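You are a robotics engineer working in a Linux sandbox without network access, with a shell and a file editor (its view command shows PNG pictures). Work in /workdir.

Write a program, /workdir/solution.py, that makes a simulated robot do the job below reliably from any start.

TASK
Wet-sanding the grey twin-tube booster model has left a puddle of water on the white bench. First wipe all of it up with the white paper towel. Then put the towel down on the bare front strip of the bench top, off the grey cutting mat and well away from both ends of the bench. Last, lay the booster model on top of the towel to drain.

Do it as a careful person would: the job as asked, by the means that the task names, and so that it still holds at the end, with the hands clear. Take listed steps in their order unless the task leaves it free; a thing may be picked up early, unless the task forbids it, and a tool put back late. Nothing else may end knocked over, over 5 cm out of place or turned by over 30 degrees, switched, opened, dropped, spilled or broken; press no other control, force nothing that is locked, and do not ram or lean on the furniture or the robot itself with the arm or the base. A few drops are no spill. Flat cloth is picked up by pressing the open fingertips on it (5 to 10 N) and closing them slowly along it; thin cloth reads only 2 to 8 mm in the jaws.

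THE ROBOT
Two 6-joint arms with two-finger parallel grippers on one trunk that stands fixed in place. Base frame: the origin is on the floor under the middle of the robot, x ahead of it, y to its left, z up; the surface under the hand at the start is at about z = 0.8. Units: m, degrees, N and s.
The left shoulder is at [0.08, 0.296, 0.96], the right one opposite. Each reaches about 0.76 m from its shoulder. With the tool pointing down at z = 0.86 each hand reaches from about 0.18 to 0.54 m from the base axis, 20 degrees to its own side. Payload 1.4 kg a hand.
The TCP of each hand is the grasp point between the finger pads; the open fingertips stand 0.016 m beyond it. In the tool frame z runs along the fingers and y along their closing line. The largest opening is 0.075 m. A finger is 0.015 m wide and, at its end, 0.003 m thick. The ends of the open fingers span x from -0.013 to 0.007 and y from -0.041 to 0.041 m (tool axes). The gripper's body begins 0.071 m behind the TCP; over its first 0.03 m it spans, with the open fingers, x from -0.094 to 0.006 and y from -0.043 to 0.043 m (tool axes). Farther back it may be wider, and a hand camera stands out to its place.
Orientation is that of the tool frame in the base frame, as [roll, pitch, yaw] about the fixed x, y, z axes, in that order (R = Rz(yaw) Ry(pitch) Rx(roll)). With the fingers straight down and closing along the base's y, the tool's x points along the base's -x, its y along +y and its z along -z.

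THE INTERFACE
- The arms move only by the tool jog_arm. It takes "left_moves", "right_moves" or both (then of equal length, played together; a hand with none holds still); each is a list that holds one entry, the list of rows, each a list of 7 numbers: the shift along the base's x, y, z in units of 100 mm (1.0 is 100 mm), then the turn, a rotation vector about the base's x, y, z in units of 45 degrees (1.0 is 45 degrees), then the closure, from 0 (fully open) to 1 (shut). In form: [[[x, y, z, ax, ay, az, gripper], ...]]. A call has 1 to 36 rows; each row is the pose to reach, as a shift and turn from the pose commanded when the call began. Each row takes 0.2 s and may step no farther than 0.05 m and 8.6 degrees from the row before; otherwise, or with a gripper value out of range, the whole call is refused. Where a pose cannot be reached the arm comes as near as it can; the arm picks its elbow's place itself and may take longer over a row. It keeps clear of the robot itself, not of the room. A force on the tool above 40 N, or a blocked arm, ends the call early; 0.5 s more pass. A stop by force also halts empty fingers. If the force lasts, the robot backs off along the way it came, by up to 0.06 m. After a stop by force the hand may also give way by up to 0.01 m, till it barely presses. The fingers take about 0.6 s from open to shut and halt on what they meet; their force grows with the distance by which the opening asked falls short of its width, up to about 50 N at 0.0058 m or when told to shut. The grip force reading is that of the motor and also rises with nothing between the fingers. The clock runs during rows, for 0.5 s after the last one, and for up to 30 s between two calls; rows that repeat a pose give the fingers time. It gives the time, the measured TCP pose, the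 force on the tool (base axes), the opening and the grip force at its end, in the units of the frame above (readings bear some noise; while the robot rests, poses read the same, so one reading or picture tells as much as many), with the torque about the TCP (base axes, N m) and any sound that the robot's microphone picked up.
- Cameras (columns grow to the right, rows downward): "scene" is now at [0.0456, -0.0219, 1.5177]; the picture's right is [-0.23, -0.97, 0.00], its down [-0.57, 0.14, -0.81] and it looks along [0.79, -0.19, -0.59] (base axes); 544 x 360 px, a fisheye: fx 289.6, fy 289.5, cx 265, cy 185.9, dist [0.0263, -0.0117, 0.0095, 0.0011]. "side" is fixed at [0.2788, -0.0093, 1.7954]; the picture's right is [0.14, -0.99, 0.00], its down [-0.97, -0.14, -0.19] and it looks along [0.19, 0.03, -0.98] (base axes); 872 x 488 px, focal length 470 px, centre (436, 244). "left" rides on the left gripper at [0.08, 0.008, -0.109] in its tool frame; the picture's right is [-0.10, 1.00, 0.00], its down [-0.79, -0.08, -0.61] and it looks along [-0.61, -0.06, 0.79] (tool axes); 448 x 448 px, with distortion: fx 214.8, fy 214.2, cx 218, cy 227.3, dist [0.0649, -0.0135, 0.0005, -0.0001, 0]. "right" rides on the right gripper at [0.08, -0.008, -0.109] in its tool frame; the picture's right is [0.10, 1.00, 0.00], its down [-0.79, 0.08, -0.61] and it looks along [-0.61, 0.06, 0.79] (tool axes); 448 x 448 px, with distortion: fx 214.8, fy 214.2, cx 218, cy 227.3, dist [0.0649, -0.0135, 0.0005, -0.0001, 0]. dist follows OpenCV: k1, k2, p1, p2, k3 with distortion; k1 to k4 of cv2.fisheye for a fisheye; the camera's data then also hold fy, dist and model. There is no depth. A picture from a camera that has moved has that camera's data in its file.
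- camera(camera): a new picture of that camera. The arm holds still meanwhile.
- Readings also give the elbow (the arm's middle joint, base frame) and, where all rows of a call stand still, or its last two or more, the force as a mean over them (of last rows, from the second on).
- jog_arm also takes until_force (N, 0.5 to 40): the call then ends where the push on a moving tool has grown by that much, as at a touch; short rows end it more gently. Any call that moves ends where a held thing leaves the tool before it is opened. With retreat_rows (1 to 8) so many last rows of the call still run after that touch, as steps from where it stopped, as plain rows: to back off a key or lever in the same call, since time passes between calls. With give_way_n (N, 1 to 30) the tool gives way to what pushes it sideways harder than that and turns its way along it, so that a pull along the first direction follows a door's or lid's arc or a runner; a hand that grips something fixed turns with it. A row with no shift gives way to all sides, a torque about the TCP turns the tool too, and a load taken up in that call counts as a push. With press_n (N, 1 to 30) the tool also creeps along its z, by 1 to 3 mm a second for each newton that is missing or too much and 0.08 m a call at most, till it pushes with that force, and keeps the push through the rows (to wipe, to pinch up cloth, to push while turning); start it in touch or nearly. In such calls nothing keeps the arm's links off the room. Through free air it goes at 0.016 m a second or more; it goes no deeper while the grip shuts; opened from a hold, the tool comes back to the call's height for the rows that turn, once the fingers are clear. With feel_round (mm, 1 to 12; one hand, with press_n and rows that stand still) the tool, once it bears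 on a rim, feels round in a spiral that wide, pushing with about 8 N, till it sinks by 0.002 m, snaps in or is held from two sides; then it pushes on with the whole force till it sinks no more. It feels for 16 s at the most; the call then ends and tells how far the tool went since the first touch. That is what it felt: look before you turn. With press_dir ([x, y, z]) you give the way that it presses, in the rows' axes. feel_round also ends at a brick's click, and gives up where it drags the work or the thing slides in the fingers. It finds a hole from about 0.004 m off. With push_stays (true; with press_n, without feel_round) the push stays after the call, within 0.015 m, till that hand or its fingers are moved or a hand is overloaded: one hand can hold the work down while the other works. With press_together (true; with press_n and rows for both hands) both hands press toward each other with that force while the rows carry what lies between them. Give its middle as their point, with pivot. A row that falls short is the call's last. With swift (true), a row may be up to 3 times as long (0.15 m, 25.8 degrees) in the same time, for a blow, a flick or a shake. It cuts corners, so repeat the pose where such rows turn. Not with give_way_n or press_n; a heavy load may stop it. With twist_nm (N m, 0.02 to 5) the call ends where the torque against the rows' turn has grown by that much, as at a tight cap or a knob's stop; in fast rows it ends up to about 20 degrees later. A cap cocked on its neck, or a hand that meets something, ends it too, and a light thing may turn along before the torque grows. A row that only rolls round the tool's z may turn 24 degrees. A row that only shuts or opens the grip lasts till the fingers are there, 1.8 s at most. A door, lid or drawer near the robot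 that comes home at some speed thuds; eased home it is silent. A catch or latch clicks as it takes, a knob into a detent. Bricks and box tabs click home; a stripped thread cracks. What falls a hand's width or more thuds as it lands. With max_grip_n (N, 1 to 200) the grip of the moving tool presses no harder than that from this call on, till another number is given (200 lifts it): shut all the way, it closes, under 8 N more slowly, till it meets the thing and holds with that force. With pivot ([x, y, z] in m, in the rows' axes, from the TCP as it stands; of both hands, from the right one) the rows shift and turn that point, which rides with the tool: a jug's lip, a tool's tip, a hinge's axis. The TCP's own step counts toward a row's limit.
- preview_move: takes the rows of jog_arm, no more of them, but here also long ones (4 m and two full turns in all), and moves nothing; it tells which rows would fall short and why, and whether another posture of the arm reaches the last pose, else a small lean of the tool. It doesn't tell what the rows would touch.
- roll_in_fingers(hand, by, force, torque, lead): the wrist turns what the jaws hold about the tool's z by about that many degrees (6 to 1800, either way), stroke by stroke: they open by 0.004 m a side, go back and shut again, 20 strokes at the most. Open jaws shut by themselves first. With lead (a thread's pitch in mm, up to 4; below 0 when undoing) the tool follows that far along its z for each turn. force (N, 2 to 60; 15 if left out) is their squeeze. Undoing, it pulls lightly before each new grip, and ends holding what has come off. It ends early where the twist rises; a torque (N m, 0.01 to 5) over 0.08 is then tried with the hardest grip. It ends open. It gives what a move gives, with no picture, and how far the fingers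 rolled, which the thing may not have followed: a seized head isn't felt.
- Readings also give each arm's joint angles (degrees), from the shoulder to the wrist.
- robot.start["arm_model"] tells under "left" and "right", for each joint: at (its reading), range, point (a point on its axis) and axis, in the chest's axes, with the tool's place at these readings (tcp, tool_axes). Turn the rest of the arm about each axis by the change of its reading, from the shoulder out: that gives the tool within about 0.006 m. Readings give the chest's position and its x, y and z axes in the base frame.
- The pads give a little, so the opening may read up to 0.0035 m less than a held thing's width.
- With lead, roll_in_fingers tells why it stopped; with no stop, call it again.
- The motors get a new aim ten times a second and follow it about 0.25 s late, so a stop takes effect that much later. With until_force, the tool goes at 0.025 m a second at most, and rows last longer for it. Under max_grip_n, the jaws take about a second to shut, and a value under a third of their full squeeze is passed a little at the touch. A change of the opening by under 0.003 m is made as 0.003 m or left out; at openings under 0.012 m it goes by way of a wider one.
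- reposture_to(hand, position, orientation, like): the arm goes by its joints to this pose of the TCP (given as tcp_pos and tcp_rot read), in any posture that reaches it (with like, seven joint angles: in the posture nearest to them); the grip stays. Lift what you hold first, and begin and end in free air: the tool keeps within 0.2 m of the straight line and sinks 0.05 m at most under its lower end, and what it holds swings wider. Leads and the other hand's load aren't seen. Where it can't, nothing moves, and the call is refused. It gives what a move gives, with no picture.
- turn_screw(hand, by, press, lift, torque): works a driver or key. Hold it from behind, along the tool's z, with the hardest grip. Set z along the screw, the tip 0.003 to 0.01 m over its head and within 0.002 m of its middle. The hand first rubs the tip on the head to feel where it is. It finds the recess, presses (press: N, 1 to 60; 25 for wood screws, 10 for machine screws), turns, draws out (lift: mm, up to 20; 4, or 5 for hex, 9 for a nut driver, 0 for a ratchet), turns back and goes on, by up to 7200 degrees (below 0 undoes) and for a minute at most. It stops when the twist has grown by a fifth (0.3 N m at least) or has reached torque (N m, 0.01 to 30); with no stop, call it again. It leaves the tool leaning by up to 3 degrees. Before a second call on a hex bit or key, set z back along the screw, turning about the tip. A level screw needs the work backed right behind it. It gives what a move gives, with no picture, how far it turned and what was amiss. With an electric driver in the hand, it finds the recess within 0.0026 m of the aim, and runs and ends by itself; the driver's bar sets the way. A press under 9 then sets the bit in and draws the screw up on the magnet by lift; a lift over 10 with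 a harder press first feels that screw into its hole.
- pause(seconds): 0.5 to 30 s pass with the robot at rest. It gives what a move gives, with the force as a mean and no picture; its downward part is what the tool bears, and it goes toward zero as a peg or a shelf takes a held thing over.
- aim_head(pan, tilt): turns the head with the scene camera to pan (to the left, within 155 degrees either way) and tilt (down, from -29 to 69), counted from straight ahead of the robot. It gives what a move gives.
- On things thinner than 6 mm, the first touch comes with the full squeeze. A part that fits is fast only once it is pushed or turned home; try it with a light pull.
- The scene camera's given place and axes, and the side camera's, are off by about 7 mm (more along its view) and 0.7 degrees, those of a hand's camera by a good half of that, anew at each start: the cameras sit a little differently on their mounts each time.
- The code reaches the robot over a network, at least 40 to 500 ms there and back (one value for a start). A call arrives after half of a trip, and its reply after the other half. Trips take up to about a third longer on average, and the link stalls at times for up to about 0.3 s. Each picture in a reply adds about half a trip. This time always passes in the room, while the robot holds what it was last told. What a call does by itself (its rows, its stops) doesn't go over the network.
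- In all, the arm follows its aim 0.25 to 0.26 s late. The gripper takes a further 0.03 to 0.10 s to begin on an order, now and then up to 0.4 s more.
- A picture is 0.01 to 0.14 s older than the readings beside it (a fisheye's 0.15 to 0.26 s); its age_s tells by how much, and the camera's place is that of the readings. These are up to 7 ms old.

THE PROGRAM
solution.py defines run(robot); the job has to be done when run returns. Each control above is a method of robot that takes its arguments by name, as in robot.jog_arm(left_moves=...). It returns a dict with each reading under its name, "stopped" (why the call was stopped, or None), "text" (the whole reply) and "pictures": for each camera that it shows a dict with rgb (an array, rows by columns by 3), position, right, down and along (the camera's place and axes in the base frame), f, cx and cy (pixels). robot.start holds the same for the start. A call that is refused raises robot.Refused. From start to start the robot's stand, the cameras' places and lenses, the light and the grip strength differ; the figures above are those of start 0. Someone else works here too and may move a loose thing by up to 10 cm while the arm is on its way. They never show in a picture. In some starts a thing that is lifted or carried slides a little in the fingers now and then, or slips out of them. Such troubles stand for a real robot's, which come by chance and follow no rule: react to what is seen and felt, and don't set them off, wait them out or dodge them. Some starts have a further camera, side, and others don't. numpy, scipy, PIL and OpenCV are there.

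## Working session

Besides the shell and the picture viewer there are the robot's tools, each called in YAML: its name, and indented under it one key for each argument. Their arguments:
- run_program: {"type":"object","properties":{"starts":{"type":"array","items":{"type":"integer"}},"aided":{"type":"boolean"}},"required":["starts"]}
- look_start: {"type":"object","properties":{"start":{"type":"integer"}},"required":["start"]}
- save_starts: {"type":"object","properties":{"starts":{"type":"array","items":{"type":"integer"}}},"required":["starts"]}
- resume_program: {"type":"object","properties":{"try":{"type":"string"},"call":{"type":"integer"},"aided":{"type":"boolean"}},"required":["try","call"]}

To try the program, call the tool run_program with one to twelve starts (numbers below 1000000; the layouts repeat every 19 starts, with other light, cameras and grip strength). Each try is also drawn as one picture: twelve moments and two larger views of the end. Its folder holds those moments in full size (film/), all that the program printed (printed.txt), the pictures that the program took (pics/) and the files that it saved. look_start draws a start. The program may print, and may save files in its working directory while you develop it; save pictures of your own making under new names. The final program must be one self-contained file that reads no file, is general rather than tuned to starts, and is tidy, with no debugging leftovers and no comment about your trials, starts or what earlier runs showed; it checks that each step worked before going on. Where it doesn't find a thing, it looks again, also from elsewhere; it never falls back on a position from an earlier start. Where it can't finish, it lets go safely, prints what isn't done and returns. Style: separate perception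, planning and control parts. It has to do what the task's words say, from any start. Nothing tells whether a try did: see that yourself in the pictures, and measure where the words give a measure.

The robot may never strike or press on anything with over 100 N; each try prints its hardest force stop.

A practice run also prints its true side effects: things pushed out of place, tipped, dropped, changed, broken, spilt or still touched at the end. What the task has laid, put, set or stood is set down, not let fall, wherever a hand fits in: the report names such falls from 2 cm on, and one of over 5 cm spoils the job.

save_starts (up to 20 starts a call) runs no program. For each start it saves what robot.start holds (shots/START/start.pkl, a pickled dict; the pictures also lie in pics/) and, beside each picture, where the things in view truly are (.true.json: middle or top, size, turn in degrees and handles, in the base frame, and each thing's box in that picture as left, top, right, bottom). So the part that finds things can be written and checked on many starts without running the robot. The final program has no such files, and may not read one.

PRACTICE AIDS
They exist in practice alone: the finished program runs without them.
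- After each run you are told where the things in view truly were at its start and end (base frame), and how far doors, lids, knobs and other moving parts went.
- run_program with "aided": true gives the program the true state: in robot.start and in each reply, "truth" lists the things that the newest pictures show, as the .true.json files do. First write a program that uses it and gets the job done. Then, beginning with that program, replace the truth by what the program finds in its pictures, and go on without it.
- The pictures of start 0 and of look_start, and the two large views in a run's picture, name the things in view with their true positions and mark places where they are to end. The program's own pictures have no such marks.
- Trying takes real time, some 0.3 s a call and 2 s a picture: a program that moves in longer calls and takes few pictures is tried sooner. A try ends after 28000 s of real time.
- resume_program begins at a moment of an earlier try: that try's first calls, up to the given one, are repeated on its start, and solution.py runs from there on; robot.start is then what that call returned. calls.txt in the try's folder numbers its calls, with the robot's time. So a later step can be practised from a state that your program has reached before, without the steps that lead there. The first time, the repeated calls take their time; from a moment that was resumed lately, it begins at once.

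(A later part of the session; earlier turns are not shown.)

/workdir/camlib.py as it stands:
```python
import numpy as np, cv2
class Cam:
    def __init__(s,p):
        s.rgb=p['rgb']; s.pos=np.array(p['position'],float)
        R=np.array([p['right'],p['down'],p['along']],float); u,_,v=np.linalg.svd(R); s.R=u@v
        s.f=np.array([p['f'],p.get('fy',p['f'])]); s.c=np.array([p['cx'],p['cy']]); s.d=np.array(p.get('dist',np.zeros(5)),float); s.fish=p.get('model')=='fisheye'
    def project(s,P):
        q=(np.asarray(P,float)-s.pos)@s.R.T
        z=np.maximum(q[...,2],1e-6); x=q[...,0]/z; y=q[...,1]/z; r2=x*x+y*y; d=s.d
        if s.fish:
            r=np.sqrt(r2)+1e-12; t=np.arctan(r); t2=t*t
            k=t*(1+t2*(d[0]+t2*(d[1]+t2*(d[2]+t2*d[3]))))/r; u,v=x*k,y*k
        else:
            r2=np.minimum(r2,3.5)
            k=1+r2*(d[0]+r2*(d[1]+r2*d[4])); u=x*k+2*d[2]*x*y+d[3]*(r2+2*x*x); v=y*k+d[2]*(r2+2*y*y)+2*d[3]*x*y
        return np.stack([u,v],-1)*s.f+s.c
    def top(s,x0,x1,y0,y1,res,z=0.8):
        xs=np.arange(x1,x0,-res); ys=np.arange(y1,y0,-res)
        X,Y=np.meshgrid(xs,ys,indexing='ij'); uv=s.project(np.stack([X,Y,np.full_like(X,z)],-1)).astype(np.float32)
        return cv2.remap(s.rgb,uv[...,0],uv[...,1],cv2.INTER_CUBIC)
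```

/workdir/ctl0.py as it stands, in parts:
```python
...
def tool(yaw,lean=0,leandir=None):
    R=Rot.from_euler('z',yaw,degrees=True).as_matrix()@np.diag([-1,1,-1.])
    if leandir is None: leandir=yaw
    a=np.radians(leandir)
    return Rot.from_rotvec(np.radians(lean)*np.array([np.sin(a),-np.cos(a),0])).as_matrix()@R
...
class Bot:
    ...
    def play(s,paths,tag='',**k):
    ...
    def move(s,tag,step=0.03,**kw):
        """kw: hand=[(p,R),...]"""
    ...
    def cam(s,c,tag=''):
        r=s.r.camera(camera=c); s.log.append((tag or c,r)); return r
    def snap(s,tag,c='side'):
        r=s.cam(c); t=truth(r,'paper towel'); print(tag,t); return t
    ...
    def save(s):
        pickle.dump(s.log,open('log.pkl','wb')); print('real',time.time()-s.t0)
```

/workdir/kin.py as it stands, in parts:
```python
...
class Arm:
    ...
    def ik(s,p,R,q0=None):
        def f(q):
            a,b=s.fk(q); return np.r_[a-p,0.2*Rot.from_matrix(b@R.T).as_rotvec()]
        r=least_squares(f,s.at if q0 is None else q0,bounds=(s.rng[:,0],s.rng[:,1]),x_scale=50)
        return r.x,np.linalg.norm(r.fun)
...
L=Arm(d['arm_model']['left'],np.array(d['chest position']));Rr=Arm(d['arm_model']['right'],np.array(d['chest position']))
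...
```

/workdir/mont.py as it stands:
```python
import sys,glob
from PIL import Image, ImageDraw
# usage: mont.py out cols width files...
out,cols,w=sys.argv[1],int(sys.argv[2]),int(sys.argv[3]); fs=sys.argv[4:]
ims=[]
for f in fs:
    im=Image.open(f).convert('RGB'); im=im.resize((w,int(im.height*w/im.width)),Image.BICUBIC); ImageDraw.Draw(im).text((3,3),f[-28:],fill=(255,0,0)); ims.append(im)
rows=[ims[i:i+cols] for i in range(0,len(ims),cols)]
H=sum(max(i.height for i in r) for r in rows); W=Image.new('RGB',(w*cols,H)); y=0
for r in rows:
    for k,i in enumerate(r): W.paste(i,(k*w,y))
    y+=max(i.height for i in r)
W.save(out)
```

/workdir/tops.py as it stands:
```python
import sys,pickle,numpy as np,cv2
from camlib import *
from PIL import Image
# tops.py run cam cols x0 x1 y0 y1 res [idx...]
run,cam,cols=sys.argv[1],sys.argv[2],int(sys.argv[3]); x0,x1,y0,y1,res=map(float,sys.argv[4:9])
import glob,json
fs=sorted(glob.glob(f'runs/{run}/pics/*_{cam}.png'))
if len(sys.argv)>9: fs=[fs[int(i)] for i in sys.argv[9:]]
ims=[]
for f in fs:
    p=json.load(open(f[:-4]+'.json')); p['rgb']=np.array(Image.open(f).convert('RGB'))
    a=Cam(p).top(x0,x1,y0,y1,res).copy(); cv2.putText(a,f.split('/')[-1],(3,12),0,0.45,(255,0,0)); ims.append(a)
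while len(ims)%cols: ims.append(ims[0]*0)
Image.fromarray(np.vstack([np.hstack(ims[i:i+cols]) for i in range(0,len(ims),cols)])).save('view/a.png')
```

View /workdir/start0/pics/000_scene.png

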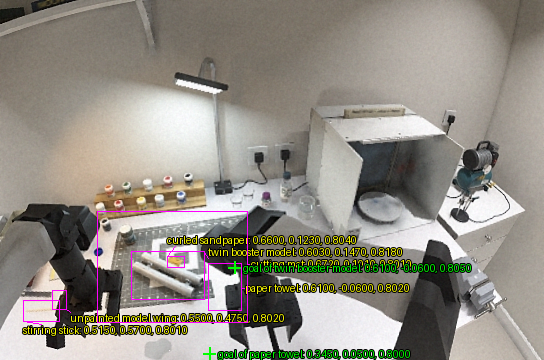

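```bash
cd /workdir && ls runs/009_start9 runs/009_start9/pics && cat runs/009_start9/printed.txt | cut -c1-330 && python3 mont.py view/a.png 3 600 $(ls runs/009_start9/pics/*_side.png) $(ls runs/009_start9/pics/*_scene.png | tail -3)
```

```text
runs/009_start9:
calls.txt
film
film.png
log.pkl
pics
printed.txt
solution.py

runs/009_start9/pics:
017_scene.json
017_scene.png
021_left.json
021_left.png
025_left.json
025_left.png
028_side.json
028_side.png
031_side.json
031_side.png
032_scene.json
032_scene.png
035_side.json
035_side.png
038_side.json
038_side.png
040_side.json
040_side.png
041_scene.json
041_scene.png
pull r t 20.9 p [0.266, -0.2188, 0.8384] err [6. 1. 8.] [ 1. -1. -1.] F [3.4, 2.4, -0.5] op 0.0018 50.9 []
pulled {'centre': [0.369, -0.182, 0.804], 'top_z': 0.83, 'own_corners': [[0.302, -0.325, 0.804], [0.524, -0.156, 0.804], [0.429, -0.034, 0.804], [0.244, -0.224, 0.821]], 'lies_open': 0.94}
over l t 24.9 p [0.4239, -0.0641, 0.9043] err [-1. -0.  4.] [-0.  0.  0.] F [-10.7, 10.3, -3.2] op 0.0451 0.1 []
near l t 26.5 p [0.4234, -0.066, 0.8382] err [-1. -2.  8.] [-1. -0. -0.] F [2.5, -1.8, 2.2] op 0.0451 0.1 []
press l t 29.5 p [0.4285, -0.0718, 0.8191] err [  4.  -8. -11.] [-2. -1. -0.] F [1.3, -1.6, 5.7] op 0.0451 0.0 []
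pinch l t 32.1 p [0.4309, -0.0789, 0.8184] err [  6. -15. -12.] [-3. -2. -1.] F [2.5, -2.8, 7.6] op 0.0014 31.3 []
lift l t 33.5 p [0.4172, -0.0656, 0.8343] err [ -8.  -2. -51.] [ 0.  1. -1.] F [-0.3, 0.3, -4.2] op 0.0014 31.5 []
span 0.21327395527818205
up l t 36.6 p [0.305, -0.0386, 0.9804] err [5. 1. 5.] [ 0.  1. -1.] F [-2.6, 4.9, -4.6] op 0.0014 30.7 []
up r t 36.6 p [0.3026, -0.2467, 0.9812] err [ 3. -2.  6.] [ 0.  0. -1.] F [-2.6, 1.2, -3.4] op 0.0018 50.3 []
up {'centre': [0.31, -0.143, 0.922], 'top_z': 0.975, 'own_corners': [[0.316, -0.285, 0.867], [0.297, -0.015, 0.849], [0.273, -0.044, 0.968], [0.284, -0.246, 0.955]], 'lies_open': 0.25}
over l t 40.5 p [0.2473, 0.2613, 0.9865] err [ 7. -1. 12.] [-0. -1. -0.] F [1.7, -2.4, 1.9] op 0.0014 30.8 []
over r t 40.5 p [0.2444, 0.0564, 0.9838] err [ 4. -1.  9.] [ 2. -0. -0.] F [-2.3, -4.7, -3.6] op 0.0018 50.5 []
over {'centre': [0.254, 0.159, 0.929], 'top_z': 0.982, 'own_corners': [[0.265, 0.02, 0.862], [0.256, 0.296, 0.861], [0.215, 0.259, 0.975], [0.232, 0.048, 0.953]], 'lies_open': 0.16}
lay l t 46.0 p [0.3514, 0.2622, 0.8411] err [ 1. -0. 11.] [-0.  0. -0.] F [-4.4, -0.7, 0.0] op 0.0014 30.7 []
lay r t 46.0 p [0.3512, 0.0559, 0.8406] err [ 1. -1. 11.] [ 1. -0. -1.] F [-4.5, -3.3, 1.4] op 0.0018 50.8 []
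laid {'centre': [0.337, 0.158, 0.811], 'top_z': 0.837, 'own_corners': [[0.287, 0.016, 0.802], [0.278, 0.295, 0.803], [0.319, 0.258, 0.831], [0.337, 0.047, 0.812]], 'lies_open': 0.57}
wipe l t 53.3 p [0.4831, 0.2618, 0.8435] err [ 3. -1. 14.] [-0. -0. -0.] F [-8.0, 0.4, -0.4] op 0.0014 30.7 []
wipe r t 53.3 p [0.4817, 0.0585, 0.8426] err [ 2.  1. 13.] [ 1. -1. -0.] F [-9.8, -6.5, -1.7] op 0.0018 50.9 []
wiped {'centre': [0.444, 0.156, 0.812], 'top_z': 0.839, 'own_corners': [[0.398, 0.012, 0.801], [0.373, 0.288, 0.802], [0.45, 0.26, 0.832], [0.465, 0.052, 0.817]], 'lies_open': 0.67}
rise l t 57.9 p [0.4439, 0.2638, 0.9778] err [4. 1. 3.] [-0.  1. -0.] F [2.0, -0.5, -2.0] op 0.0014 31.3 []
rise r t 57.9 p [0.444, 0.0569, 0.9838] err [ 4. -0.  9.] [ 2. -0.  0.] F [-4.9, -4.3, -2.3] op 0.0018 50.5 []
risen {'centre': [0.444, 0.156, 0.921], 'top_z': 0.972, 'own_corners': [[0.423, 0.017, 0.863], [0.458, 0.286, 0.848], [0.411, 0.262, 0.966], [0.425, 0.047, 0.951]], 'lies_open': 0.15}
real 253.8952293395996
```

View /workdir/view/a.png

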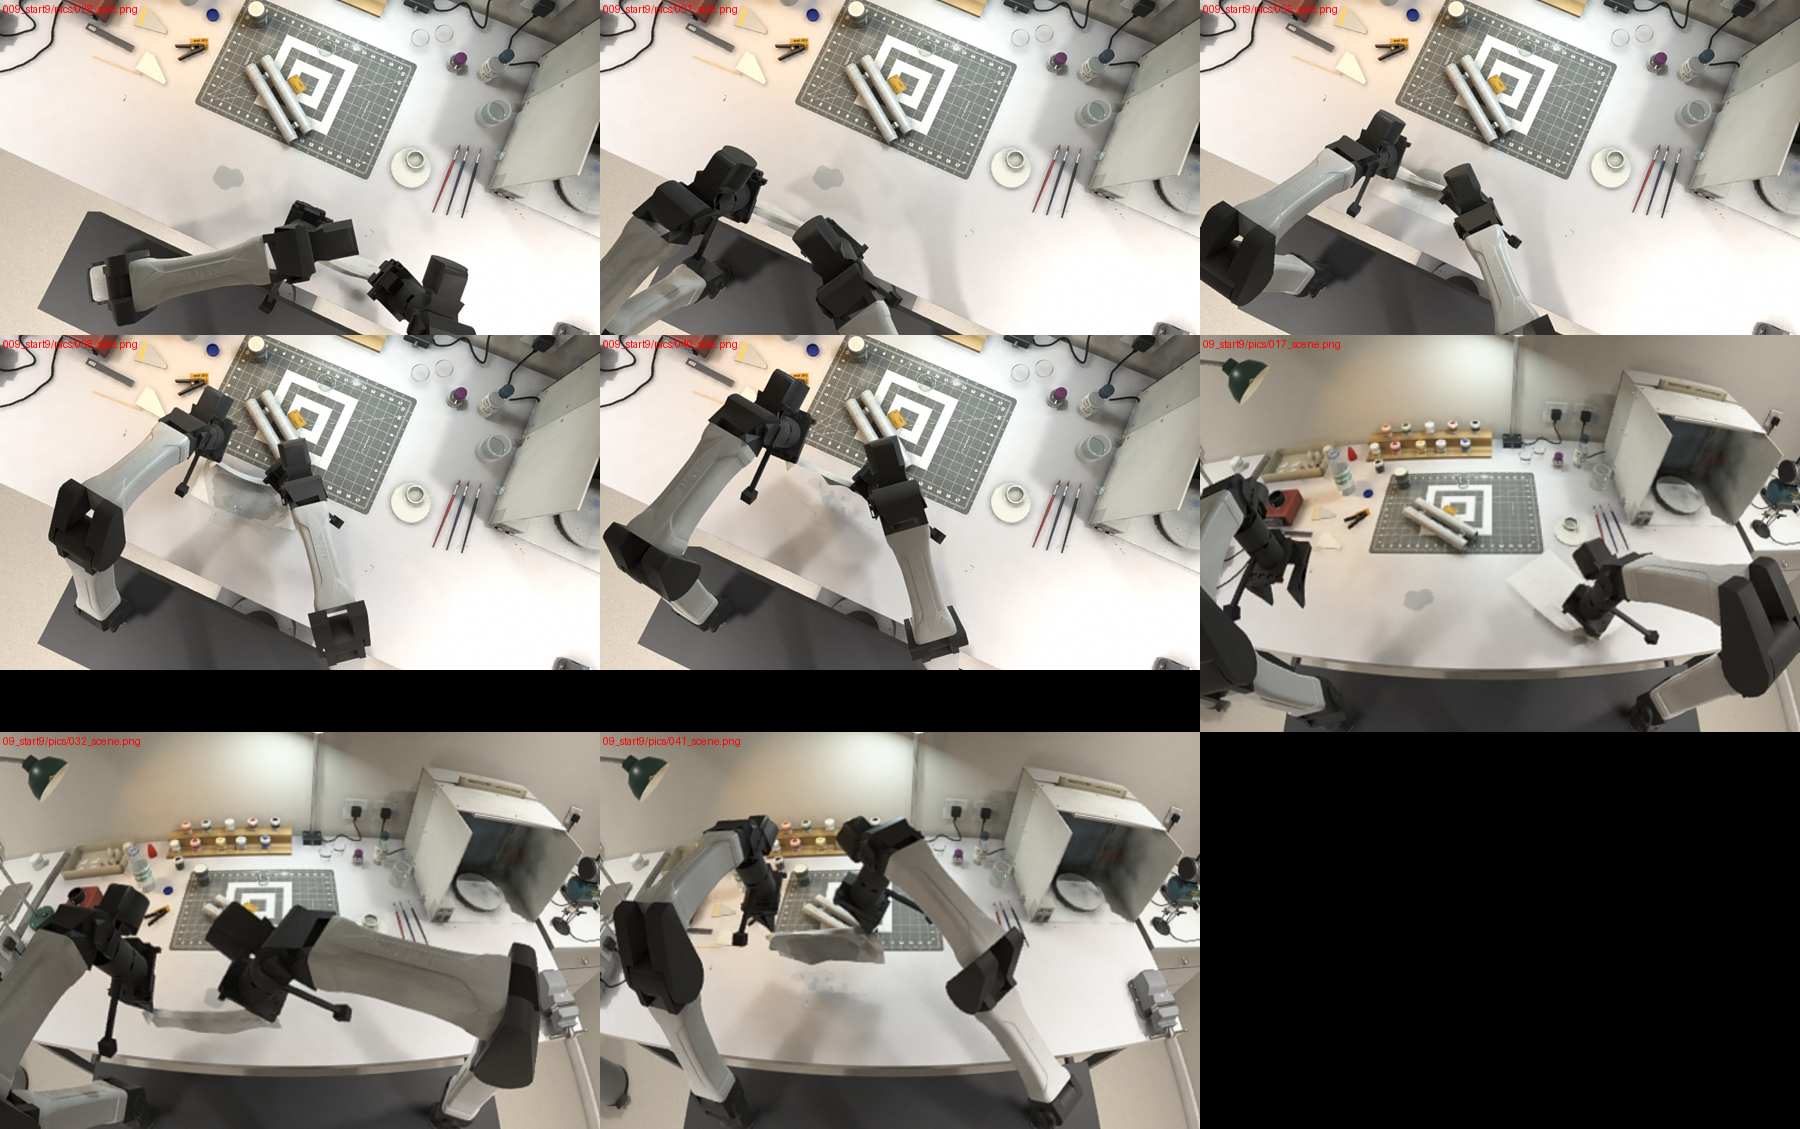

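```bash
cd /workdir && cat > t_run.py <<'EOF'
def unit(v): v=np.array(v,float); return v/np.linalg.norm(v)
def run(robot):
    b=Bot(robot); y0=0.05; d=0.205
    def both(*w): return dict(left=[([x,y+d/2,z],tool(0,12)) for x,y,z in w],right=[([x,y-d/2,z],tool(70,25)) for x,y,z in w])
    y=y0+0.14
    b.move('shift',0.02,**both((0.47,y-0.09,0.96))); b.snap('shift')
    b.move('lay',0.008,**both((0.47,y-0.09,0.925),(0.38,y-0.09,0.82))); b.snap('laid')
    b.move('wipe',0.004,**both((0.24,y-0.09,0.82))); b.snap('wiped')
    b.move('rise',0.008,**both((0.24,y-0.09,0.88),(0.24,y-0.09,0.975))); b.snap('risen');b.cam('scene')
    b.move('shift',0.02,**both((0.23,y+0.09,0.96))); b.snap('shift')
    b.move('lay',0.008,**both((0.23,y+0.09,0.925),(0.32,y+0.09,0.82))); b.snap('laid')
    b.move('wipe',0.004,**both((0.46,y+0.09,0.82))); b.snap('wiped')
    b.move('rise',0.008,**both((0.45,y+0.09,0.88),(0.43,y+0.07,0.965))); b.snap('risen');b.cam('scene')
    b.save()
EOF
cat ctl0.py t_run.py > solution.py
```

```text
(no output)
```

resume_program:
  try: "009_start9"
  call: 32
  aided: true

```text
start 9: the program ran to its end; ended at 93 s after 19 calls; force stops 0; side effects: paper towel is still touched; picture: runs/010_start9/film.png
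truly, at the start (base frame, m): paper towel middle [0.61, -0.06, 0.802], its own corners [[0.475, -0.146, 0.803], [0.754, -0.129, 0.803], [0.745, 0.026, 0.802], [0.466, 0.009, 0.803]], 100% lying open; bench front top [0.345, 0.05, 0.8], turned -90.0 degrees; twin booster model middle [0.603, 0.146, 0.818], turned -126.0 degrees; unpainted model wing middle [0.55, 0.475, 0.802], turned -95.0 degrees; black clamp handle middle [0.625, 0.405, 0.807], turned to -0.0 degrees (shut 0.0, open 40.0); spring clamp middle [0.637, 0.417, 0.807], turned -52.0 degrees; flat sandpaper middle [0.656, 0.401, 0.8], its own corners [[0.629, 0.416, 0.8], [0.651, 0.371, 0.8], [0.682, 0.386, 0.8], [0.66, 0.431, 0.8]], 100% lying open; stirring stick middle [0.515, 0.57, 0.801], turned -87.0 degrees; display base middle [0.58, -0.225, 0.81], turned -90.0 degrees; curled sandpaper middle [0.66, 0.123, 0.804], its own corners [[0.66, 0.152, 0.802], [0.634, 0.112, 0.802], [0.661, 0.094, 0.802], [0.687, 0.135, 0.802]], 100% lying open; cutting mat middle [0.672, 0.101, 0.801], turned -90.0 degrees
truly, at the end (base frame, m): paper towel middle [0.364, 0.275, 0.812], its own corners [[0.323, 0.153, 0.8], [0.31, 0.39, 0.8], [0.365, 0.381, 0.836], [0.377, 0.166, 0.818]], 48% lying open; bench front top [0.345, 0.05, 0.8], turned -90.0 degrees; twin booster model middle [0.603, 0.146, 0.818], turned -126.0 degrees; unpainted model wing middle [0.55, 0.475, 0.802], turned -95.0 degrees; stirring stick middle [0.515, 0.57, 0.801], turned -87.0 degrees; black clamp handle middle [0.625, 0.405, 0.807], turned to -0.0 degrees (shut 0.0, open 40.0); spring clamp middle [0.637, 0.417, 0.807], turned -52.0 degrees; flat sandpaper middle [0.656, 0.401, 0.8], its own corners [[0.629, 0.416, 0.8],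 [0.651, 0.371, 0.8], [0.682, 0.386, 0.8], [0.66, 0.431, 0.8]], 100% lying open; curled sandpaper middle [0.66, 0.123, 0.804], its own corners [[0.66, 0.152, 0.802], [0.634, 0.112, 0.802], [0.661, 0.094, 0.802], [0.687, 0.135, 0.802]], 100% lying open; cutting mat middle [0.672, 0.101, 0.801], turned -90.0 degrees; coarse sanding stick middle [0.575, 0.62, 0.804], turned -93.0 degrees; primed model wing middle [0.665, 0.54, 0.802], turned -82.0 degrees; masking tape strip middle [0.661, 0.57, 0.805], turned -82.0 degrees; bottle cap middle [0.741, 0.402, 0.805], turned -90.0 degrees; shaker switch middle [0.598, 0.666, 0.832], turned to -13.0 degrees (shut -13.0, open 13.0); water cup middle [0.767, 0.09, 0.821], turned -90.0 degrees
truly, parts that move: black clamp handle turns from 0 (shut) to 40 (open) degrees: -0 at the start, -0 to -0 on the way, -0 at the end; booth fan switch turns from -13 (shut) to 13 (open) degrees: -13 at the start, -13 to -13 on the way, -13 at the end; booth light switch turns from -13 (shut) to 13 (open) degrees: -13 at the start, -13 to -13 on the way, -13 at the end; shaker switch turns from -13 (shut) to 13 (open) degrees: -13 at the start, -13 to -13 on the way, -13 at the end
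0.] F [0.5, -0.3, -2.3] op 0.0018 50.9 []
risen {'centre': [0.249, 0.097, 0.916], 'top_z': 0.971, 'own_corners': [[0.256, -0.028, 0.855], [0.245, 0.219, 0.851], [0.211, 0.205, 0.963], [0.227, -0.012, 0.94]], 'lies_open': 0.15}
shift l t 80.8 p [0.2271, 0.3792, 0.9666] err [-3. -3.  7.] [-0. -0.  0.] F [-2.0, -3.8, -3.0] op 0.0014 30.6 []
shift r t 80.8 p [0.2301, 0.1758, 0.9605] err [ 0. -2.  1.] [ 0.  0. -0.] F [-2.1, -9.4, -3.9] op 0.0018 51.1 []
shift {'centre': [0.237, 0.276, 0.906], 'top_z': 0.959, 'own_corners': [[0.247, 0.151, 0.847], [0.228, 0.392, 0.836], [0.195, 0.384, 0.951], [0.22, 0.167, 0.931]], 'lies_open': 0.14}
lay l t 86.1 p [0.3171, 0.3798, 0.8285] err [-3. -3.  9.] [-0. -0. -0.] F [-4.4, 0.3, 1.3] op 0.0014 30.5 []
lay r t 86.1 p [0.3177, 0.1794, 0.8267] err [-2.  2.  7.] [-0.  0. -0.] F [-4.4, -7.9, 1.2] op 0.0018 50.1 []
laid {'centre': [0.292, 0.277, 0.804], 'top_z': 0.821, 'own_corners': [[0.256, 0.152, 0.8], [0.232, 0.392, 0.8], [0.286, 0.384, 0.813], [0.309, 0.169, 0.811]], 'lies_open': 0.44}
wipe l t 90.9 p [0.4017, 0.3803, 0.8294] err [-58.  -2.   9.] [-1. -1. -0.] F [-4.9, -0.7, -1.5] op 0.0014 30.7 ["right hand out of reach, approached as far as the arm can: row 21 (row 21: the arm can't take that pose from this posture; short by 0.005 m and 0.0 degrees)"]
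wipe r t 90.9 p [0.3953, 0.183, 0.8276] err [-65.   5.   8.] [ 1.  0. -0.] F [-1.1, 1.8, 2.3] op 0.0018 50.4 ["right hand out of reach, approached as far as the arm can: row 21 (row 21: the arm can't take that pose from this posture; short by 0.005 m and 0.0 degrees)"]
wiped {'centre': [0.363, 0.277, 0.804], 'top_z': 0.822, 'own_corners': [[0.32, 0.152, 0.8], [0.306, 0.39, 0.8], [0.371, 0.383, 0.814], [0.382, 0.171, 0.811]], 'lies_open': 0.5}
rise l t 92.3 p [0.3955, 0.379, 0.8517] err [ -34.   17. -113.] [-1.  0. -0.] F [-0.8, 1.1, -2.8] op 0.0014 30.4 ["right hand out of reach, approached as far as the arm can: row 4 (row 4: the arm can't take that pose from this posture; short by 0.008 m and 0.0 degrees)"]
rise r t 92.3 p [0.392, 0.1769, 0.8385] err [ -38.   19. -126.] [ 0.  1. -0.] F [-0.6, -1.1, -0.4] op 0.0018 50.4 ["right hand out of reach, approached as far as the arm can: row 4 (row 4: the arm can't take that pose from this posture; short by 0.008 m and 0.0 degrees)"]
risen {'centre': [0.364, 0.275, 0.812], 'top_z': 0.844, 'own_corners': [[0.323, 0.153, 0.8], [0.31, 0.39, 0.8], [0.365, 0.381, 0.836], [0.377, 0.166, 0.818]], 'lies_open': 0.48}
real 164.4130539894104
```

```bash
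cd /workdir && cat runs/010_start9/printed.txt | cut -c1-260 | head -16; python3 tops.py 010_start9 side 4 0.15 0.6 -0.12 0.46 0.0012
```

```text
shift l t 60.6 p [0.4685, 0.2013, 0.9707] err [-1. -1. 11.] [-0. -1. -0.] F [0.4, 1.4, -0.2] op 0.0014 30.2 []
shift r t 60.6 p [0.4695, -0.0011, 0.9551] err [-1.  1. -5.] [-1.  1. -1.] F [6.4, 4.3, 2.6] op 0.0018 50.8 []
shift {'centre': [0.47, 0.102, 0.903], 'top_z': 0.965, 'own_corners': [[0.444, -0.035, 0.85], [0.449, 0.236, 0.842], [0.436, 0.201, 0.958], [0.456, -0.003, 0.934]], 'lies_open': 0.19}
lay l t 65.8 p [0.3801, 0.2004, 0.8263] err [ 0. -2.  6.] [-0. -0. -0.] F [3.9, -0.8, 0.2] op 0.0014 30.6 []
lay r t 65.8 p [0.3878, 0.0002, 0.8231] err [8. 3. 3.] [ 0. -1. -0.] F [5.8, 2.9, 2.0] op 0.0018 50.6 []
laid {'centre': [0.423, 0.099, 0.803], 'top_z': 0.821, 'own_corners': [[0.444, -0.033, 0.802], [0.487, 0.233, 0.8], [0.348, 0.2, 0.815], [0.375, -0.01, 0.807]], 'lies_open': 0.64}
wipe l t 73.5 p [0.2452, 0.1982, 0.8285] err [ 5. -4.  9.] [-1. -1. -0.] F [3.8, -0.7, -1.1] op 0.0014 30.6 []
wipe r t 73.5 p [0.25, 0.007, 0.8244] err [10.  9.  4.] [ 1. -2. -0.] F [3.2, 3.4, 3.2] op 0.0018 50.8 []
wiped {'centre': [0.299, 0.102, 0.803], 'top_z': 0.82, 'own_corners': [[0.322, -0.031, 0.8], [0.364, 0.233, 0.8], [0.22, 0.204, 0.81], [0.241, -0.005, 0.807]], 'lies_open': 0.61}
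rise l t 78.1 p [0.2391, 0.2012, 0.9797] err [-1. -1.  5.] [-0. -0. -0.] F [0.1, 0.1, -2.2] op 0.0014 30.7 []
rise r t 78.1 p [0.2408, -0.0039, 0.9663] err [ 1. -1. -9.] [-1.  0. -0.] F [0.5, -0.3, -2.3] op 0.0018 50.9 []
risen {'centre': [0.249, 0.097, 0.916], 'top_z': 0.971, 'own_corners': [[0.256, -0.028, 0.855], [0.245, 0.219, 0.851], [0.211, 0.205, 0.963], [0.227, -0.012, 0.94]], 'lies_open': 0.15}
shift l t 80.8 p [0.2271, 0.3792, 0.9666] err [-3. -3.  7.] [-0. -0.  0.] F [-2.0, -3.8, -3.0] op 0.0014 30.6 []
shift r t 80.8 p [0.2301, 0.1758, 0.9605] err [ 0. -2.  1.] [ 0.  0. -0.] F [-2.1, -9.4, -3.9] op 0.0018 51.1 []
shift {'centre': [0.237, 0.276, 0.906], 'top_z': 0.959, 'own_corners': [[0.247, 0.151, 0.847], [0.228, 0.392, 0.836], [0.195, 0.384, 0.951], [0.22, 0.167, 0.931]], 'lies_open': 0.14}
lay l t 86.1 p [0.3171, 0.3798, 0.8285] err [-3. -3.  9.] [-0. -0. -0.] F [-4.4, 0.3, 1.3] op 0.0014 30.5 []
```

View /workdir/view/a.png

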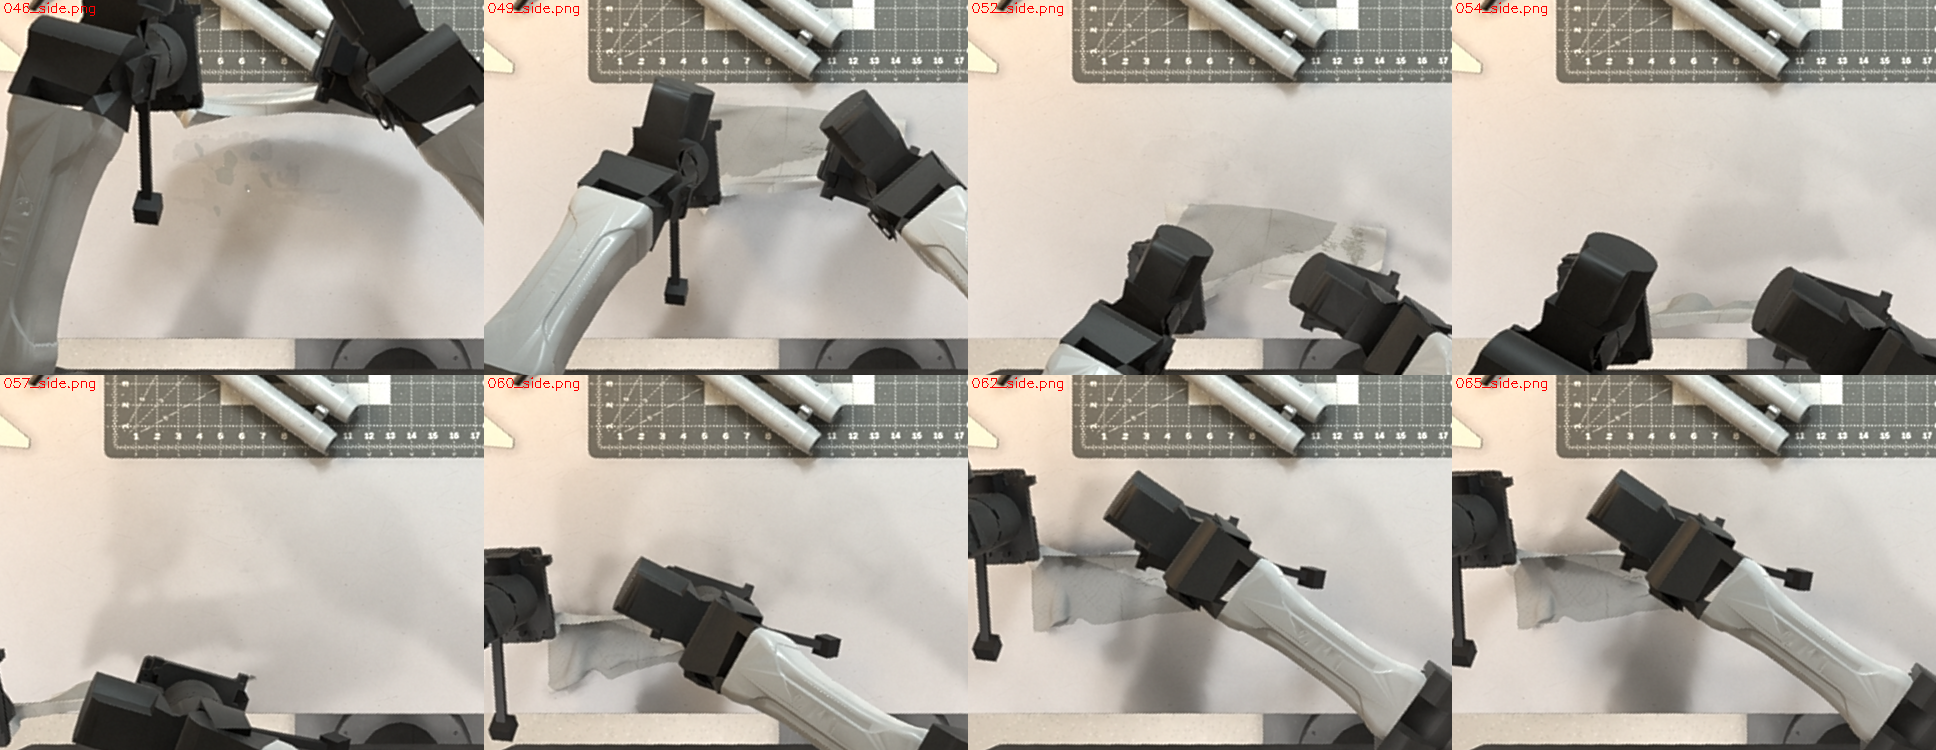

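```bash
cd /workdir && cat > t.py <<'EOF'
from kin import *
np.set_printoptions(precision=0,suppress=True,linewidth=170)
def best(A,p,R):
    out=[]
    for j7 in(-90,0,90):
        q0=A.at.copy(); q0[-1]=j7; q0[0]=np.degrees(np.arctan2(p[1]-A.pt[0][1],p[0]-A.pt[0][0]))*(1 if A.ax[0][2]>0 else -1)
        q0=np.clip(q0,A.rng[:,0]+1,A.rng[:,1]-1)
        out.append(A.ik(p,R,q0))
    return min(out,key=lambda t:t[1])
print(L.rng.T)
for yaw in (54,-126):
  for lean in (15,25):
    print('yaw',yaw,'lean',lean)
    for y in (0.046,0.096,0.146):
        for z in (0.82,0.90):
            p=np.array([0.603,y,z])+0.022*np.array([-0.809,0.588,0]); q,e=best(L,p,tool(yaw,lean,-36)); print('  pick',y,z,q,round(e*1000))
    for x in (0.30,0.39):
        for y in (-0.11,-0.05,0.0,0.05,0.1,0.2,0.3):
            q,e=best(L,np.array([x-0.022,y,0.83]),tool(yaw+36,lean,0)); print('  place',x,y,q,round(e*1000))
EOF
python3 t.py
cat > t_run.py <<'EOF'
def unit(v): v=np.array(v,float); return v/np.linalg.norm(v)
def run(robot):
    b=Bot(robot); y0=0.05; d=0.205
    def both(*w): return dict(left=[([x,y+d/2,z],tool(0,12)) for x,y,z in w],right=[([x,y-d/2,z],tool(70,25)) for x,y,z in w])
    y=y0+0.14
    b.move('over',0.03,**both((0.24,y+0.04,0.965)))
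    b.move('lay',0.008,**both((0.24,y+0.04,0.935),(0.34,y+0.04,0.82))); b.snap('laid')
    b.move('wipe',0.004,**both((0.415,y+0.04,0.82))); b.snap('on')
    robot.pause(seconds=5); b.snap('soaked')
    b.move('side',0.003,**both((0.43,y-0.06,0.82))); b.snap('side')
    b.move('side',0.003,**both((0.445,y-0.16,0.82))); b.snap('side')
    b.move('side',0.003,**both((0.45,y-0.21,0.82))); b.snap('side'); b.cam('scene')
    b.play({h:[(*b.cmd[h],g) for g in (0.85,0.7,0.6,0.6)] for h in('left','right')},'open'); b.snap('open')
    b.move('up',0.015,**both((0.45,y-0.21,0.90))); b.snap('up')
    b.move('park',0.04,left=[([0.25,0.45,1.0],tool(0))],right=[([0.25,-0.45,1.0],tool(0))]); b.snap('end'); b.cam('scene')
    b.save()
EOF
cat ctl0.py t_run.py > solution.py
```

```text
[[-148.  -88.    2.  -88.    2. -118.]
 [ 173.  118.  175.   88.  178.  118.]]
yaw 54 lean 15
  pick 0.046 0.82 [19. 80. 14. 72. 86. 74.] 0
  pick 0.046 0.9 [19. 71. 14. 78. 86. 75.] 13
  pick 0.096 0.82 [14. 67. 40. 60. 84. 69.] 0
  pick 0.096 0.9 [14. 71. 14. 81. 84. 69.] 5
  pick 0.146 0.82 [ 9. 63. 48. 56. 83. 64.] 0
  pick 0.146 0.9 [ 9. 67. 22. 78. 83. 64.] 0
  place 0.3 -0.11 [ 54.  33.  99.  36.  93. 118.] 98
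  place 0.3 -0.05 [ 49.  23. 114.  30.  93. 118.] 83
  place 0.3 0.0 [ 44.  16. 125.  26.  93. 118.] 67
  place 0.3 0.05 [ 40.   8. 135.  24.  94. 118.] 49
  place 0.3 0.1 [ 35.   1. 143.  23.  95. 118.] 28
  place 0.3 0.2 [ 18. -11. 154.  24.  95. 107.] 0
  place 0.3 0.3 [-14. -12. 154.  24.  86.  76.] 0
  place 0.39 -0.11 [ 47.  43.  82.  42.  95. 118.] 72
  place 0.39 -0.05 [ 43.  34.  98.  36.  95. 118.] 56
  place 0.39 0.0 [ 39.  27. 109.  31.  95. 118.] 41
  place 0.39 0.05 [ 34.  21. 118.  28.  96. 118.] 24
  place 0.39 0.1 [ 30.  15. 126.  26.  97. 118.] 4
  place 0.39 0.2 [ 12.   8. 135.  22.  93. 102.] 0
  place 0.39 0.3 [ -9.   7. 136.  22.  88.  81.] 0
yaw 54 lean 25
  pick 0.046 0.82 [18. 59. 59. 39. 83. 74.] 0
  pick 0.046 0.9 [18. 56. 45. 55. 83. 74.] 0
  pick 0.096 0.82 [13. 55. 65. 36. 81. 69.] 0
  pick 0.096 0.9 [13. 51. 54. 52. 81. 69.] 0
  pick 0.146 0.82 [ 7. 53. 69. 36. 78. 64.] 0
  pick 0.146 0.9 [ 7. 49. 58. 51. 78. 64.] 0
  place 0.3 -0.11 [ 57.  28. 110.  20. 102. 118.] 100
  place 0.3 -0.05 [ 52.  19. 124.  15. 101. 118.] 86
  place 0.3 0.0 [ 48.  11. 135.  12. 100. 118.] 71
  place 0.3 0.05 [ 43.   4. 144.  11. 100. 118.] 54
  place 0.3 0.1 [ 37.  -4. 151.  11. 100. 118.] 33
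  place 0.3 0.2 [ 21. -19. 162.  13.  99. 109.] 0
  place 0.3 0.3 [-17. -20. 163.  13.  83.  75.] 0
  place 0.39 -0.11 [ 50.  37.  95.  25. 103. 118.] 73
  place 0.39 -0.05 [ 46.  29. 109.  20. 102. 118.] 58
  place 0.39 0.0 [ 41.  22. 119.  16. 102. 118.] 43
  place 0.39 0.05 [ 37.  16. 128.  14. 102. 118.] 26
  place 0.39 0.1 [ 32.  11. 135.  12. 102. 118.] 7
  place 0.39 0.2 [ 13.   3. 145.   8.  96. 102.] 0
  place 0.39 0.3 [-10.   2. 146.   7.  86.  81.] 0
yaw -126 lean 15
  pick 0.046 0.82 [ 28.  64.  44.  56.  88. -97.] 0
  pick 0.046 0.9 [ 28.  71.  14.  80.  88. -97.] 2
  pick 0.096 0.82 [  23.   57.   59.   50.   87. -102.] 0
  pick 0.096 0.9 [  23.   55.   44.   66.   87. -102.] 0
  pick 0.146 0.82 [  18.   52.   68.   46.   85. -107.] 0
  pick 0.146 0.9 [  18.   49.   56.   61.   85. -107.] 0
  place 0.3 -0.11 [ 69.  54.  62.  59. 104. -22.] 0
  place 0.3 -0.05 [ 66.  40.  86.  47. 104. -25.] 0
  place 0.3 0.0 [ 63.  31. 102.  40. 103. -28.] 0
  place 0.3 0.05 [ 59.  23. 115.  35. 103. -32.] 0
  place 0.3 0.1 [ 54.  15. 126.  30. 102. -37.] 0
  place 0.3 0.2 [ 39.  -1. 144.  25.  99. -51.] 0
  place 0.3 0.3 [ 14. -12. 154.  24.  94. -76.] 0
  place 0.39 -0.11 [ 60.  67.  36.  69. 103. -31.] 0
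  place 0.39 -0.05 [ 56.  50.  70.  52. 102. -35.] 0
  place 0.39 0.0 [ 52.  40.  87.  44. 102. -39.] 0
  place 0.39 0.05 [ 48.  32. 100.  38. 101. -43.] 0
  place 0.39 0.1 [ 43.  25. 111.  33. 100. -48.] 0
  place 0.39 0.2 [ 29.  14. 127.  26.  97. -62.] 0
  place 0.39 0.3 [  9.   7. 136.  22.  92. -81.] 0
yaw -126 lean 25
  pick 0.046 0.82 [ 28.  53.  69.  33.  87. -97.] 0
  pick 0.046 0.9 [ 28.  49.  59.  48.  87. -97.] 0
  pick 0.096 0.82 [  23.   48.   78.   29.   84. -102.] 0
  pick 0.096 0.9 [  23.   43.   69.   44.   84. -102.] 0
  pick 0.146 0.82 [  17.   45.   85.   27.   82. -107.] 0
  pick 0.146 0.9 [  17.   39.   76.   42.   82. -107.] 0
  place 0.3 -0.11 [ 72.  51.  69.  51. 114. -20.] 0
  place 0.3 -0.05 [ 69.  38.  92.  40. 113. -22.] 0
  place 0.3 0.0 [ 67.  29. 107.  33. 113. -25.] 0
  place 0.3 0.05 [ 63.  21. 120.  27. 112. -29.] 0
  place 0.3 0.1 [ 59.  13. 132.  22. 111. -34.] 0
  place 0.3 0.2 [ 44.  -5. 151.  15. 107. -49.] 0
  place 0.3 0.3 [ 17. -20. 163.  13.  97. -75.] 0
  place 0.39 -0.11 [ 62.  60.  53.  55. 112. -30.] 0
  place 0.39 -0.05 [ 59.  45.  80.  41. 111. -34.] 0
  place 0.39 0.0 [ 55.  37.  96.  33. 110. -37.] 0
  place 0.39 0.05 [ 51.  29. 109.  26. 109. -42.] 0
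  place 0.39 0.1 [ 46.  22. 120.  21. 108. -47.] 0
  place 0.39 0.2 [ 31.  10. 137.  12. 103. -61.] 0
  place 0.39 0.3 [ 11.   2. 146.   7.  94. -80.] 0
```

resume_program:
  try: "009_start9"
  call: 22
  aided: true

```text
start 9: the program ran to its end; ended at 83 s after 22 calls; force stops 0; side effects: none; picture: runs/011_start9/film.png
truly, at the start (base frame, m): paper towel middle [0.61, -0.06, 0.802], its own corners [[0.475, -0.146, 0.803], [0.754, -0.129, 0.803], [0.745, 0.026, 0.802], [0.466, 0.009, 0.803]], 100% lying open; bench front top [0.345, 0.05, 0.8], turned -90.0 degrees; twin booster model middle [0.603, 0.146, 0.818], turned -126.0 degrees; unpainted model wing middle [0.55, 0.475, 0.802], turned -95.0 degrees; black clamp handle middle [0.625, 0.405, 0.807], turned to -0.0 degrees (shut 0.0, open 40.0); spring clamp middle [0.637, 0.417, 0.807], turned -52.0 degrees; flat sandpaper middle [0.656, 0.401, 0.8], its own corners [[0.629, 0.416, 0.8], [0.651, 0.371, 0.8], [0.682, 0.386, 0.8], [0.66, 0.431, 0.8]], 100% lying open; stirring stick middle [0.515, 0.57, 0.801], turned -87.0 degrees; display base middle [0.58, -0.225, 0.81], turned -90.0 degrees; curled sandpaper middle [0.66, 0.123, 0.804], its own corners [[0.66, 0.152, 0.802], [0.634, 0.112, 0.802], [0.661, 0.094, 0.802], [0.687, 0.135, 0.802]], 100% lying open; cutting mat middle [0.672, 0.101, 0.801], turned -90.0 degrees
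truly, at the end (base frame, m): paper towel middle [0.441, 0.003, 0.803], its own corners [[0.368, -0.083, 0.804], [0.407, 0.137, 0.818], [0.426, 0.089, 0.808], [0.432, -0.114, 0.801]], 42% lying open; bench front top [0.345, 0.05, 0.8], turned -90.0 degrees; twin booster model middle [0.603, 0.146, 0.818], turned -126.0 degrees; stirring stick middle [0.515, 0.57, 0.801], turned -87.0 degrees; unpainted model wing middle [0.55, 0.475, 0.802], turned -95.0 degrees; booth fan switch middle [0.604, -0.436, 0.831], turned to -13.0 degrees (shut -13.0, open 13.0); booth light switch middle [0.604, -0.464, 0.831], turned to -13.0 degrees (shut -13.0, open 13.0); fine brush middle [0.61, -0.377, 0.804], turned 7.0 degrees; round brush middle [0.601, -0.344, 0.804], turned 4.0 degrees; wide brush middle [0.593, -0.317, 0.804], turned 1.0 degrees; coarse sanding stick middle [0.575, 0.62, 0.804], turned -93.0 degrees; black clamp handle middle [0.625, 0.405, 0.807], turned to -0.0 degrees (shut 0.0, open 40.0); display base middle [0.58, -0.225, 0.81], turned -90.0 degrees; spring clamp middle [0.637, 0.417, 0.807], turned -52.0 degrees; shaker switch middle [0.598, 0.666, 0.832], turned to -13.0 degrees (shut -13.0, open 13.0)
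truly, parts that move: black clamp handle turns from 0 (shut) to 40 (open) degrees: -0 at the start, -0 to -0 on the way, -0 at the end; booth fan switch turns from -13 (shut) to 13 (open) degrees: -13 at the start, -13 to -13 on the way, -13 at the end; booth light switch turns from -13 (shut) to 13 (open) degrees: -13 at the start, -13 to -13 on the way, -13 at the end; vice jaw slides from 0 (shut) to 80 (open) mm: 0 at the start, 0 to 0 on the way, 0 at the end; vice screw bar turns from 0 (shut) to 200 (open) degrees: 0 at the start, 0 to 0 on the way, 0 at the end; shaker switch turns from -13 (shut) to 13 (open) degrees: -13 at the start, -13 to -13 on the way, -13 at the end
0.381, 0.332, 0.815], [0.401, 0.122, 0.808]], 'lies_open': 0.62}
side l t 63.8 p [0.4289, 0.2318, 0.8271] err [-1. -1.  7.] [-1. -1. -0.] F [-3.6, 1.7, 0.6] op 0.0014 31.1 []
side r t 63.8 p [0.4318, 0.0389, 0.8242] err [ 2. 11.  4.] [ 2. -0.  1.] F [5.8, 6.1, 1.0] op 0.0018 51.3 []
side {'centre': [0.411, 0.147, 0.803], 'top_z': 0.823, 'own_corners': [[0.341, 0.038, 0.803], [0.374, 0.287, 0.807], [0.396, 0.232, 0.818], [0.417, 0.034, 0.808]], 'lies_open': 0.51}
side l t 71.3 p [0.4443, 0.1318, 0.8276] err [-1. -1.  8.] [-1. -1. -0.] F [-4.6, 2.8, 0.5] op 0.0014 30.6 []
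side r t 71.3 p [0.4474, -0.0625, 0.8227] err [ 2. 10.  3.] [ 2. -0.  1.] F [4.2, 3.0, 0.8] op 0.0018 51.1 []
side {'centre': [0.432, 0.05, 0.804], 'top_z': 0.823, 'own_corners': [[0.36, -0.042, 0.803], [0.398, 0.186, 0.815], [0.412, 0.132, 0.818], [0.431, -0.066, 0.808]], 'lies_open': 0.43}
side l t 75.3 p [0.4491, 0.082, 0.8275] err [-1. -1.  8.] [-1. -1. -0.] F [-5.6, 3.3, -0.2] op 0.0014 30.5 []
side r t 75.3 p [0.4523, -0.1132, 0.8218] err [2. 9. 2.] [ 1. -0.  0.] F [3.1, 3.0, 0.1] op 0.0018 50.5 []
side {'centre': [0.44, 0.002, 0.804], 'top_z': 0.822, 'own_corners': [[0.367, -0.083, 0.803], [0.407, 0.138, 0.815], [0.417, 0.082, 0.817], [0.435, -0.115, 0.807]], 'lies_open': 0.41}
open l t 78.1 p [0.4494, 0.0825, 0.8278] err [-1.  0.  8.] [-1. -1. -0.] F [-2.0, 0.8, 0.2] op 0.0304 0.0 []
open r t 78.1 p [0.4524, -0.1112, 0.8221] err [ 2. 11.  2.] [ 2. -0.  0.] F [0.7, -0.3, -1.1] op 0.0297 0.0 []
open {'centre': [0.441, 0.003, 0.803], 'top_z': 0.821, 'own_corners': [[0.368, -0.083, 0.804], [0.407, 0.137, 0.818], [0.426, 0.089, 0.808], [0.431, -0.113, 0.801]], 'lies_open': 0.42}
up l t 79.9 p [0.4478, 0.0837, 0.8959] err [-2.  1. -4.] [-0.  0.  0.] F [-0.8, 0.2, -2.6] op 0.0304 0.0 []
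up r t 79.9 p [0.4483, -0.1195, 0.8944] err [-2.  3. -6.] [1. 1. 0.] F [1.8, 1.6, -1.7] op 0.0297 0.0 []
up {'centre': [0.441, 0.003, 0.803], 'top_z': 0.821, 'own_corners': [[0.368, -0.083, 0.804], [0.407, 0.137, 0.818], [0.426, 0.089, 0.808], [0.432, -0.114, 0.801]], 'lies_open': 0.42}
park l t 82.7 p [0.249, 0.4467, 1.0056] err [-1. -3.  6.] [-0. -1.  1.] F [-3.4, -4.0, -3.9] op 0.0304 0.0 []
park r t 82.7 p [0.2497, -0.4467, 1.0015] err [-0.  3.  2.] [ 1. -1.  1.] F [-4.4, 2.7, -4.1] op 0.0297 0.1 []
end {'centre': [0.441, 0.003, 0.803], 'top_z': 0.821, 'own_corners': [[0.368, -0.083, 0.804], [0.407, 0.137, 0.818], [0.426, 0.089, 0.808], [0.432, -0.114, 0.801]], 'lies_open': 0.42}
real 239.9374852180481
```

```bash
cd /workdir && cat runs/011_start9/printed.txt | cut -c1-230 | grep -v ' [lr] t '; python3 tops.py 011_start9 side 3 0.15 0.6 -0.22 0.46 0.0012
```

```text
laid {'centre': [0.315, 0.229, 0.805], 'top_z': 0.821, 'own_corners': [[0.258, 0.088, 0.803], [0.257, 0.365, 0.812], [0.303, 0.329, 0.815], [0.328, 0.12, 0.809]], 'lies_open': 0.62}
on {'centre': [0.379, 0.226, 0.804], 'top_z': 0.822, 'own_corners': [[0.331, 0.081, 0.801], [0.314, 0.357, 0.81], [0.38, 0.332, 0.815], [0.4, 0.122, 0.808]], 'lies_open': 0.62}
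soaked {'centre': [0.379, 0.226, 0.804], 'top_z': 0.822, 'own_corners': [[0.331, 0.081, 0.801], [0.315, 0.358, 0.81], [0.381, 0.332, 0.815], [0.401, 0.122, 0.808]], 'lies_open': 0.62}
side {'centre': [0.411, 0.147, 0.803], 'top_z': 0.823, 'own_corners': [[0.341, 0.038, 0.803], [0.374, 0.287, 0.807], [0.396, 0.232, 0.818], [0.417, 0.034, 0.808]], 'lies_open': 0.51}
side {'centre': [0.432, 0.05, 0.804], 'top_z': 0.823, 'own_corners': [[0.36, -0.042, 0.803], [0.398, 0.186, 0.815], [0.412, 0.132, 0.818], [0.431, -0.066, 0.808]], 'lies_open': 0.43}
side {'centre': [0.44, 0.002, 0.804], 'top_z': 0.822, 'own_corners': [[0.367, -0.083, 0.803], [0.407, 0.138, 0.815], [0.417, 0.082, 0.817], [0.435, -0.115, 0.807]], 'lies_open': 0.41}
open {'centre': [0.441, 0.003, 0.803], 'top_z': 0.821, 'own_corners': [[0.368, -0.083, 0.804], [0.407, 0.137, 0.818], [0.426, 0.089, 0.808], [0.431, -0.113, 0.801]], 'lies_open': 0.42}
up {'centre': [0.441, 0.003, 0.803], 'top_z': 0.821, 'own_corners': [[0.368, -0.083, 0.804], [0.407, 0.137, 0.818], [0.426, 0.089, 0.808], [0.432, -0.114, 0.801]], 'lies_open': 0.42}
end {'centre': [0.441, 0.003, 0.803], 'top_z': 0.821, 'own_corners': [[0.368, -0.083, 0.804], [0.407, 0.137, 0.818], [0.426, 0.089, 0.808], [0.432, -0.114, 0.801]], 'lies_open': 0.42}
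real 239.9374852180481
```

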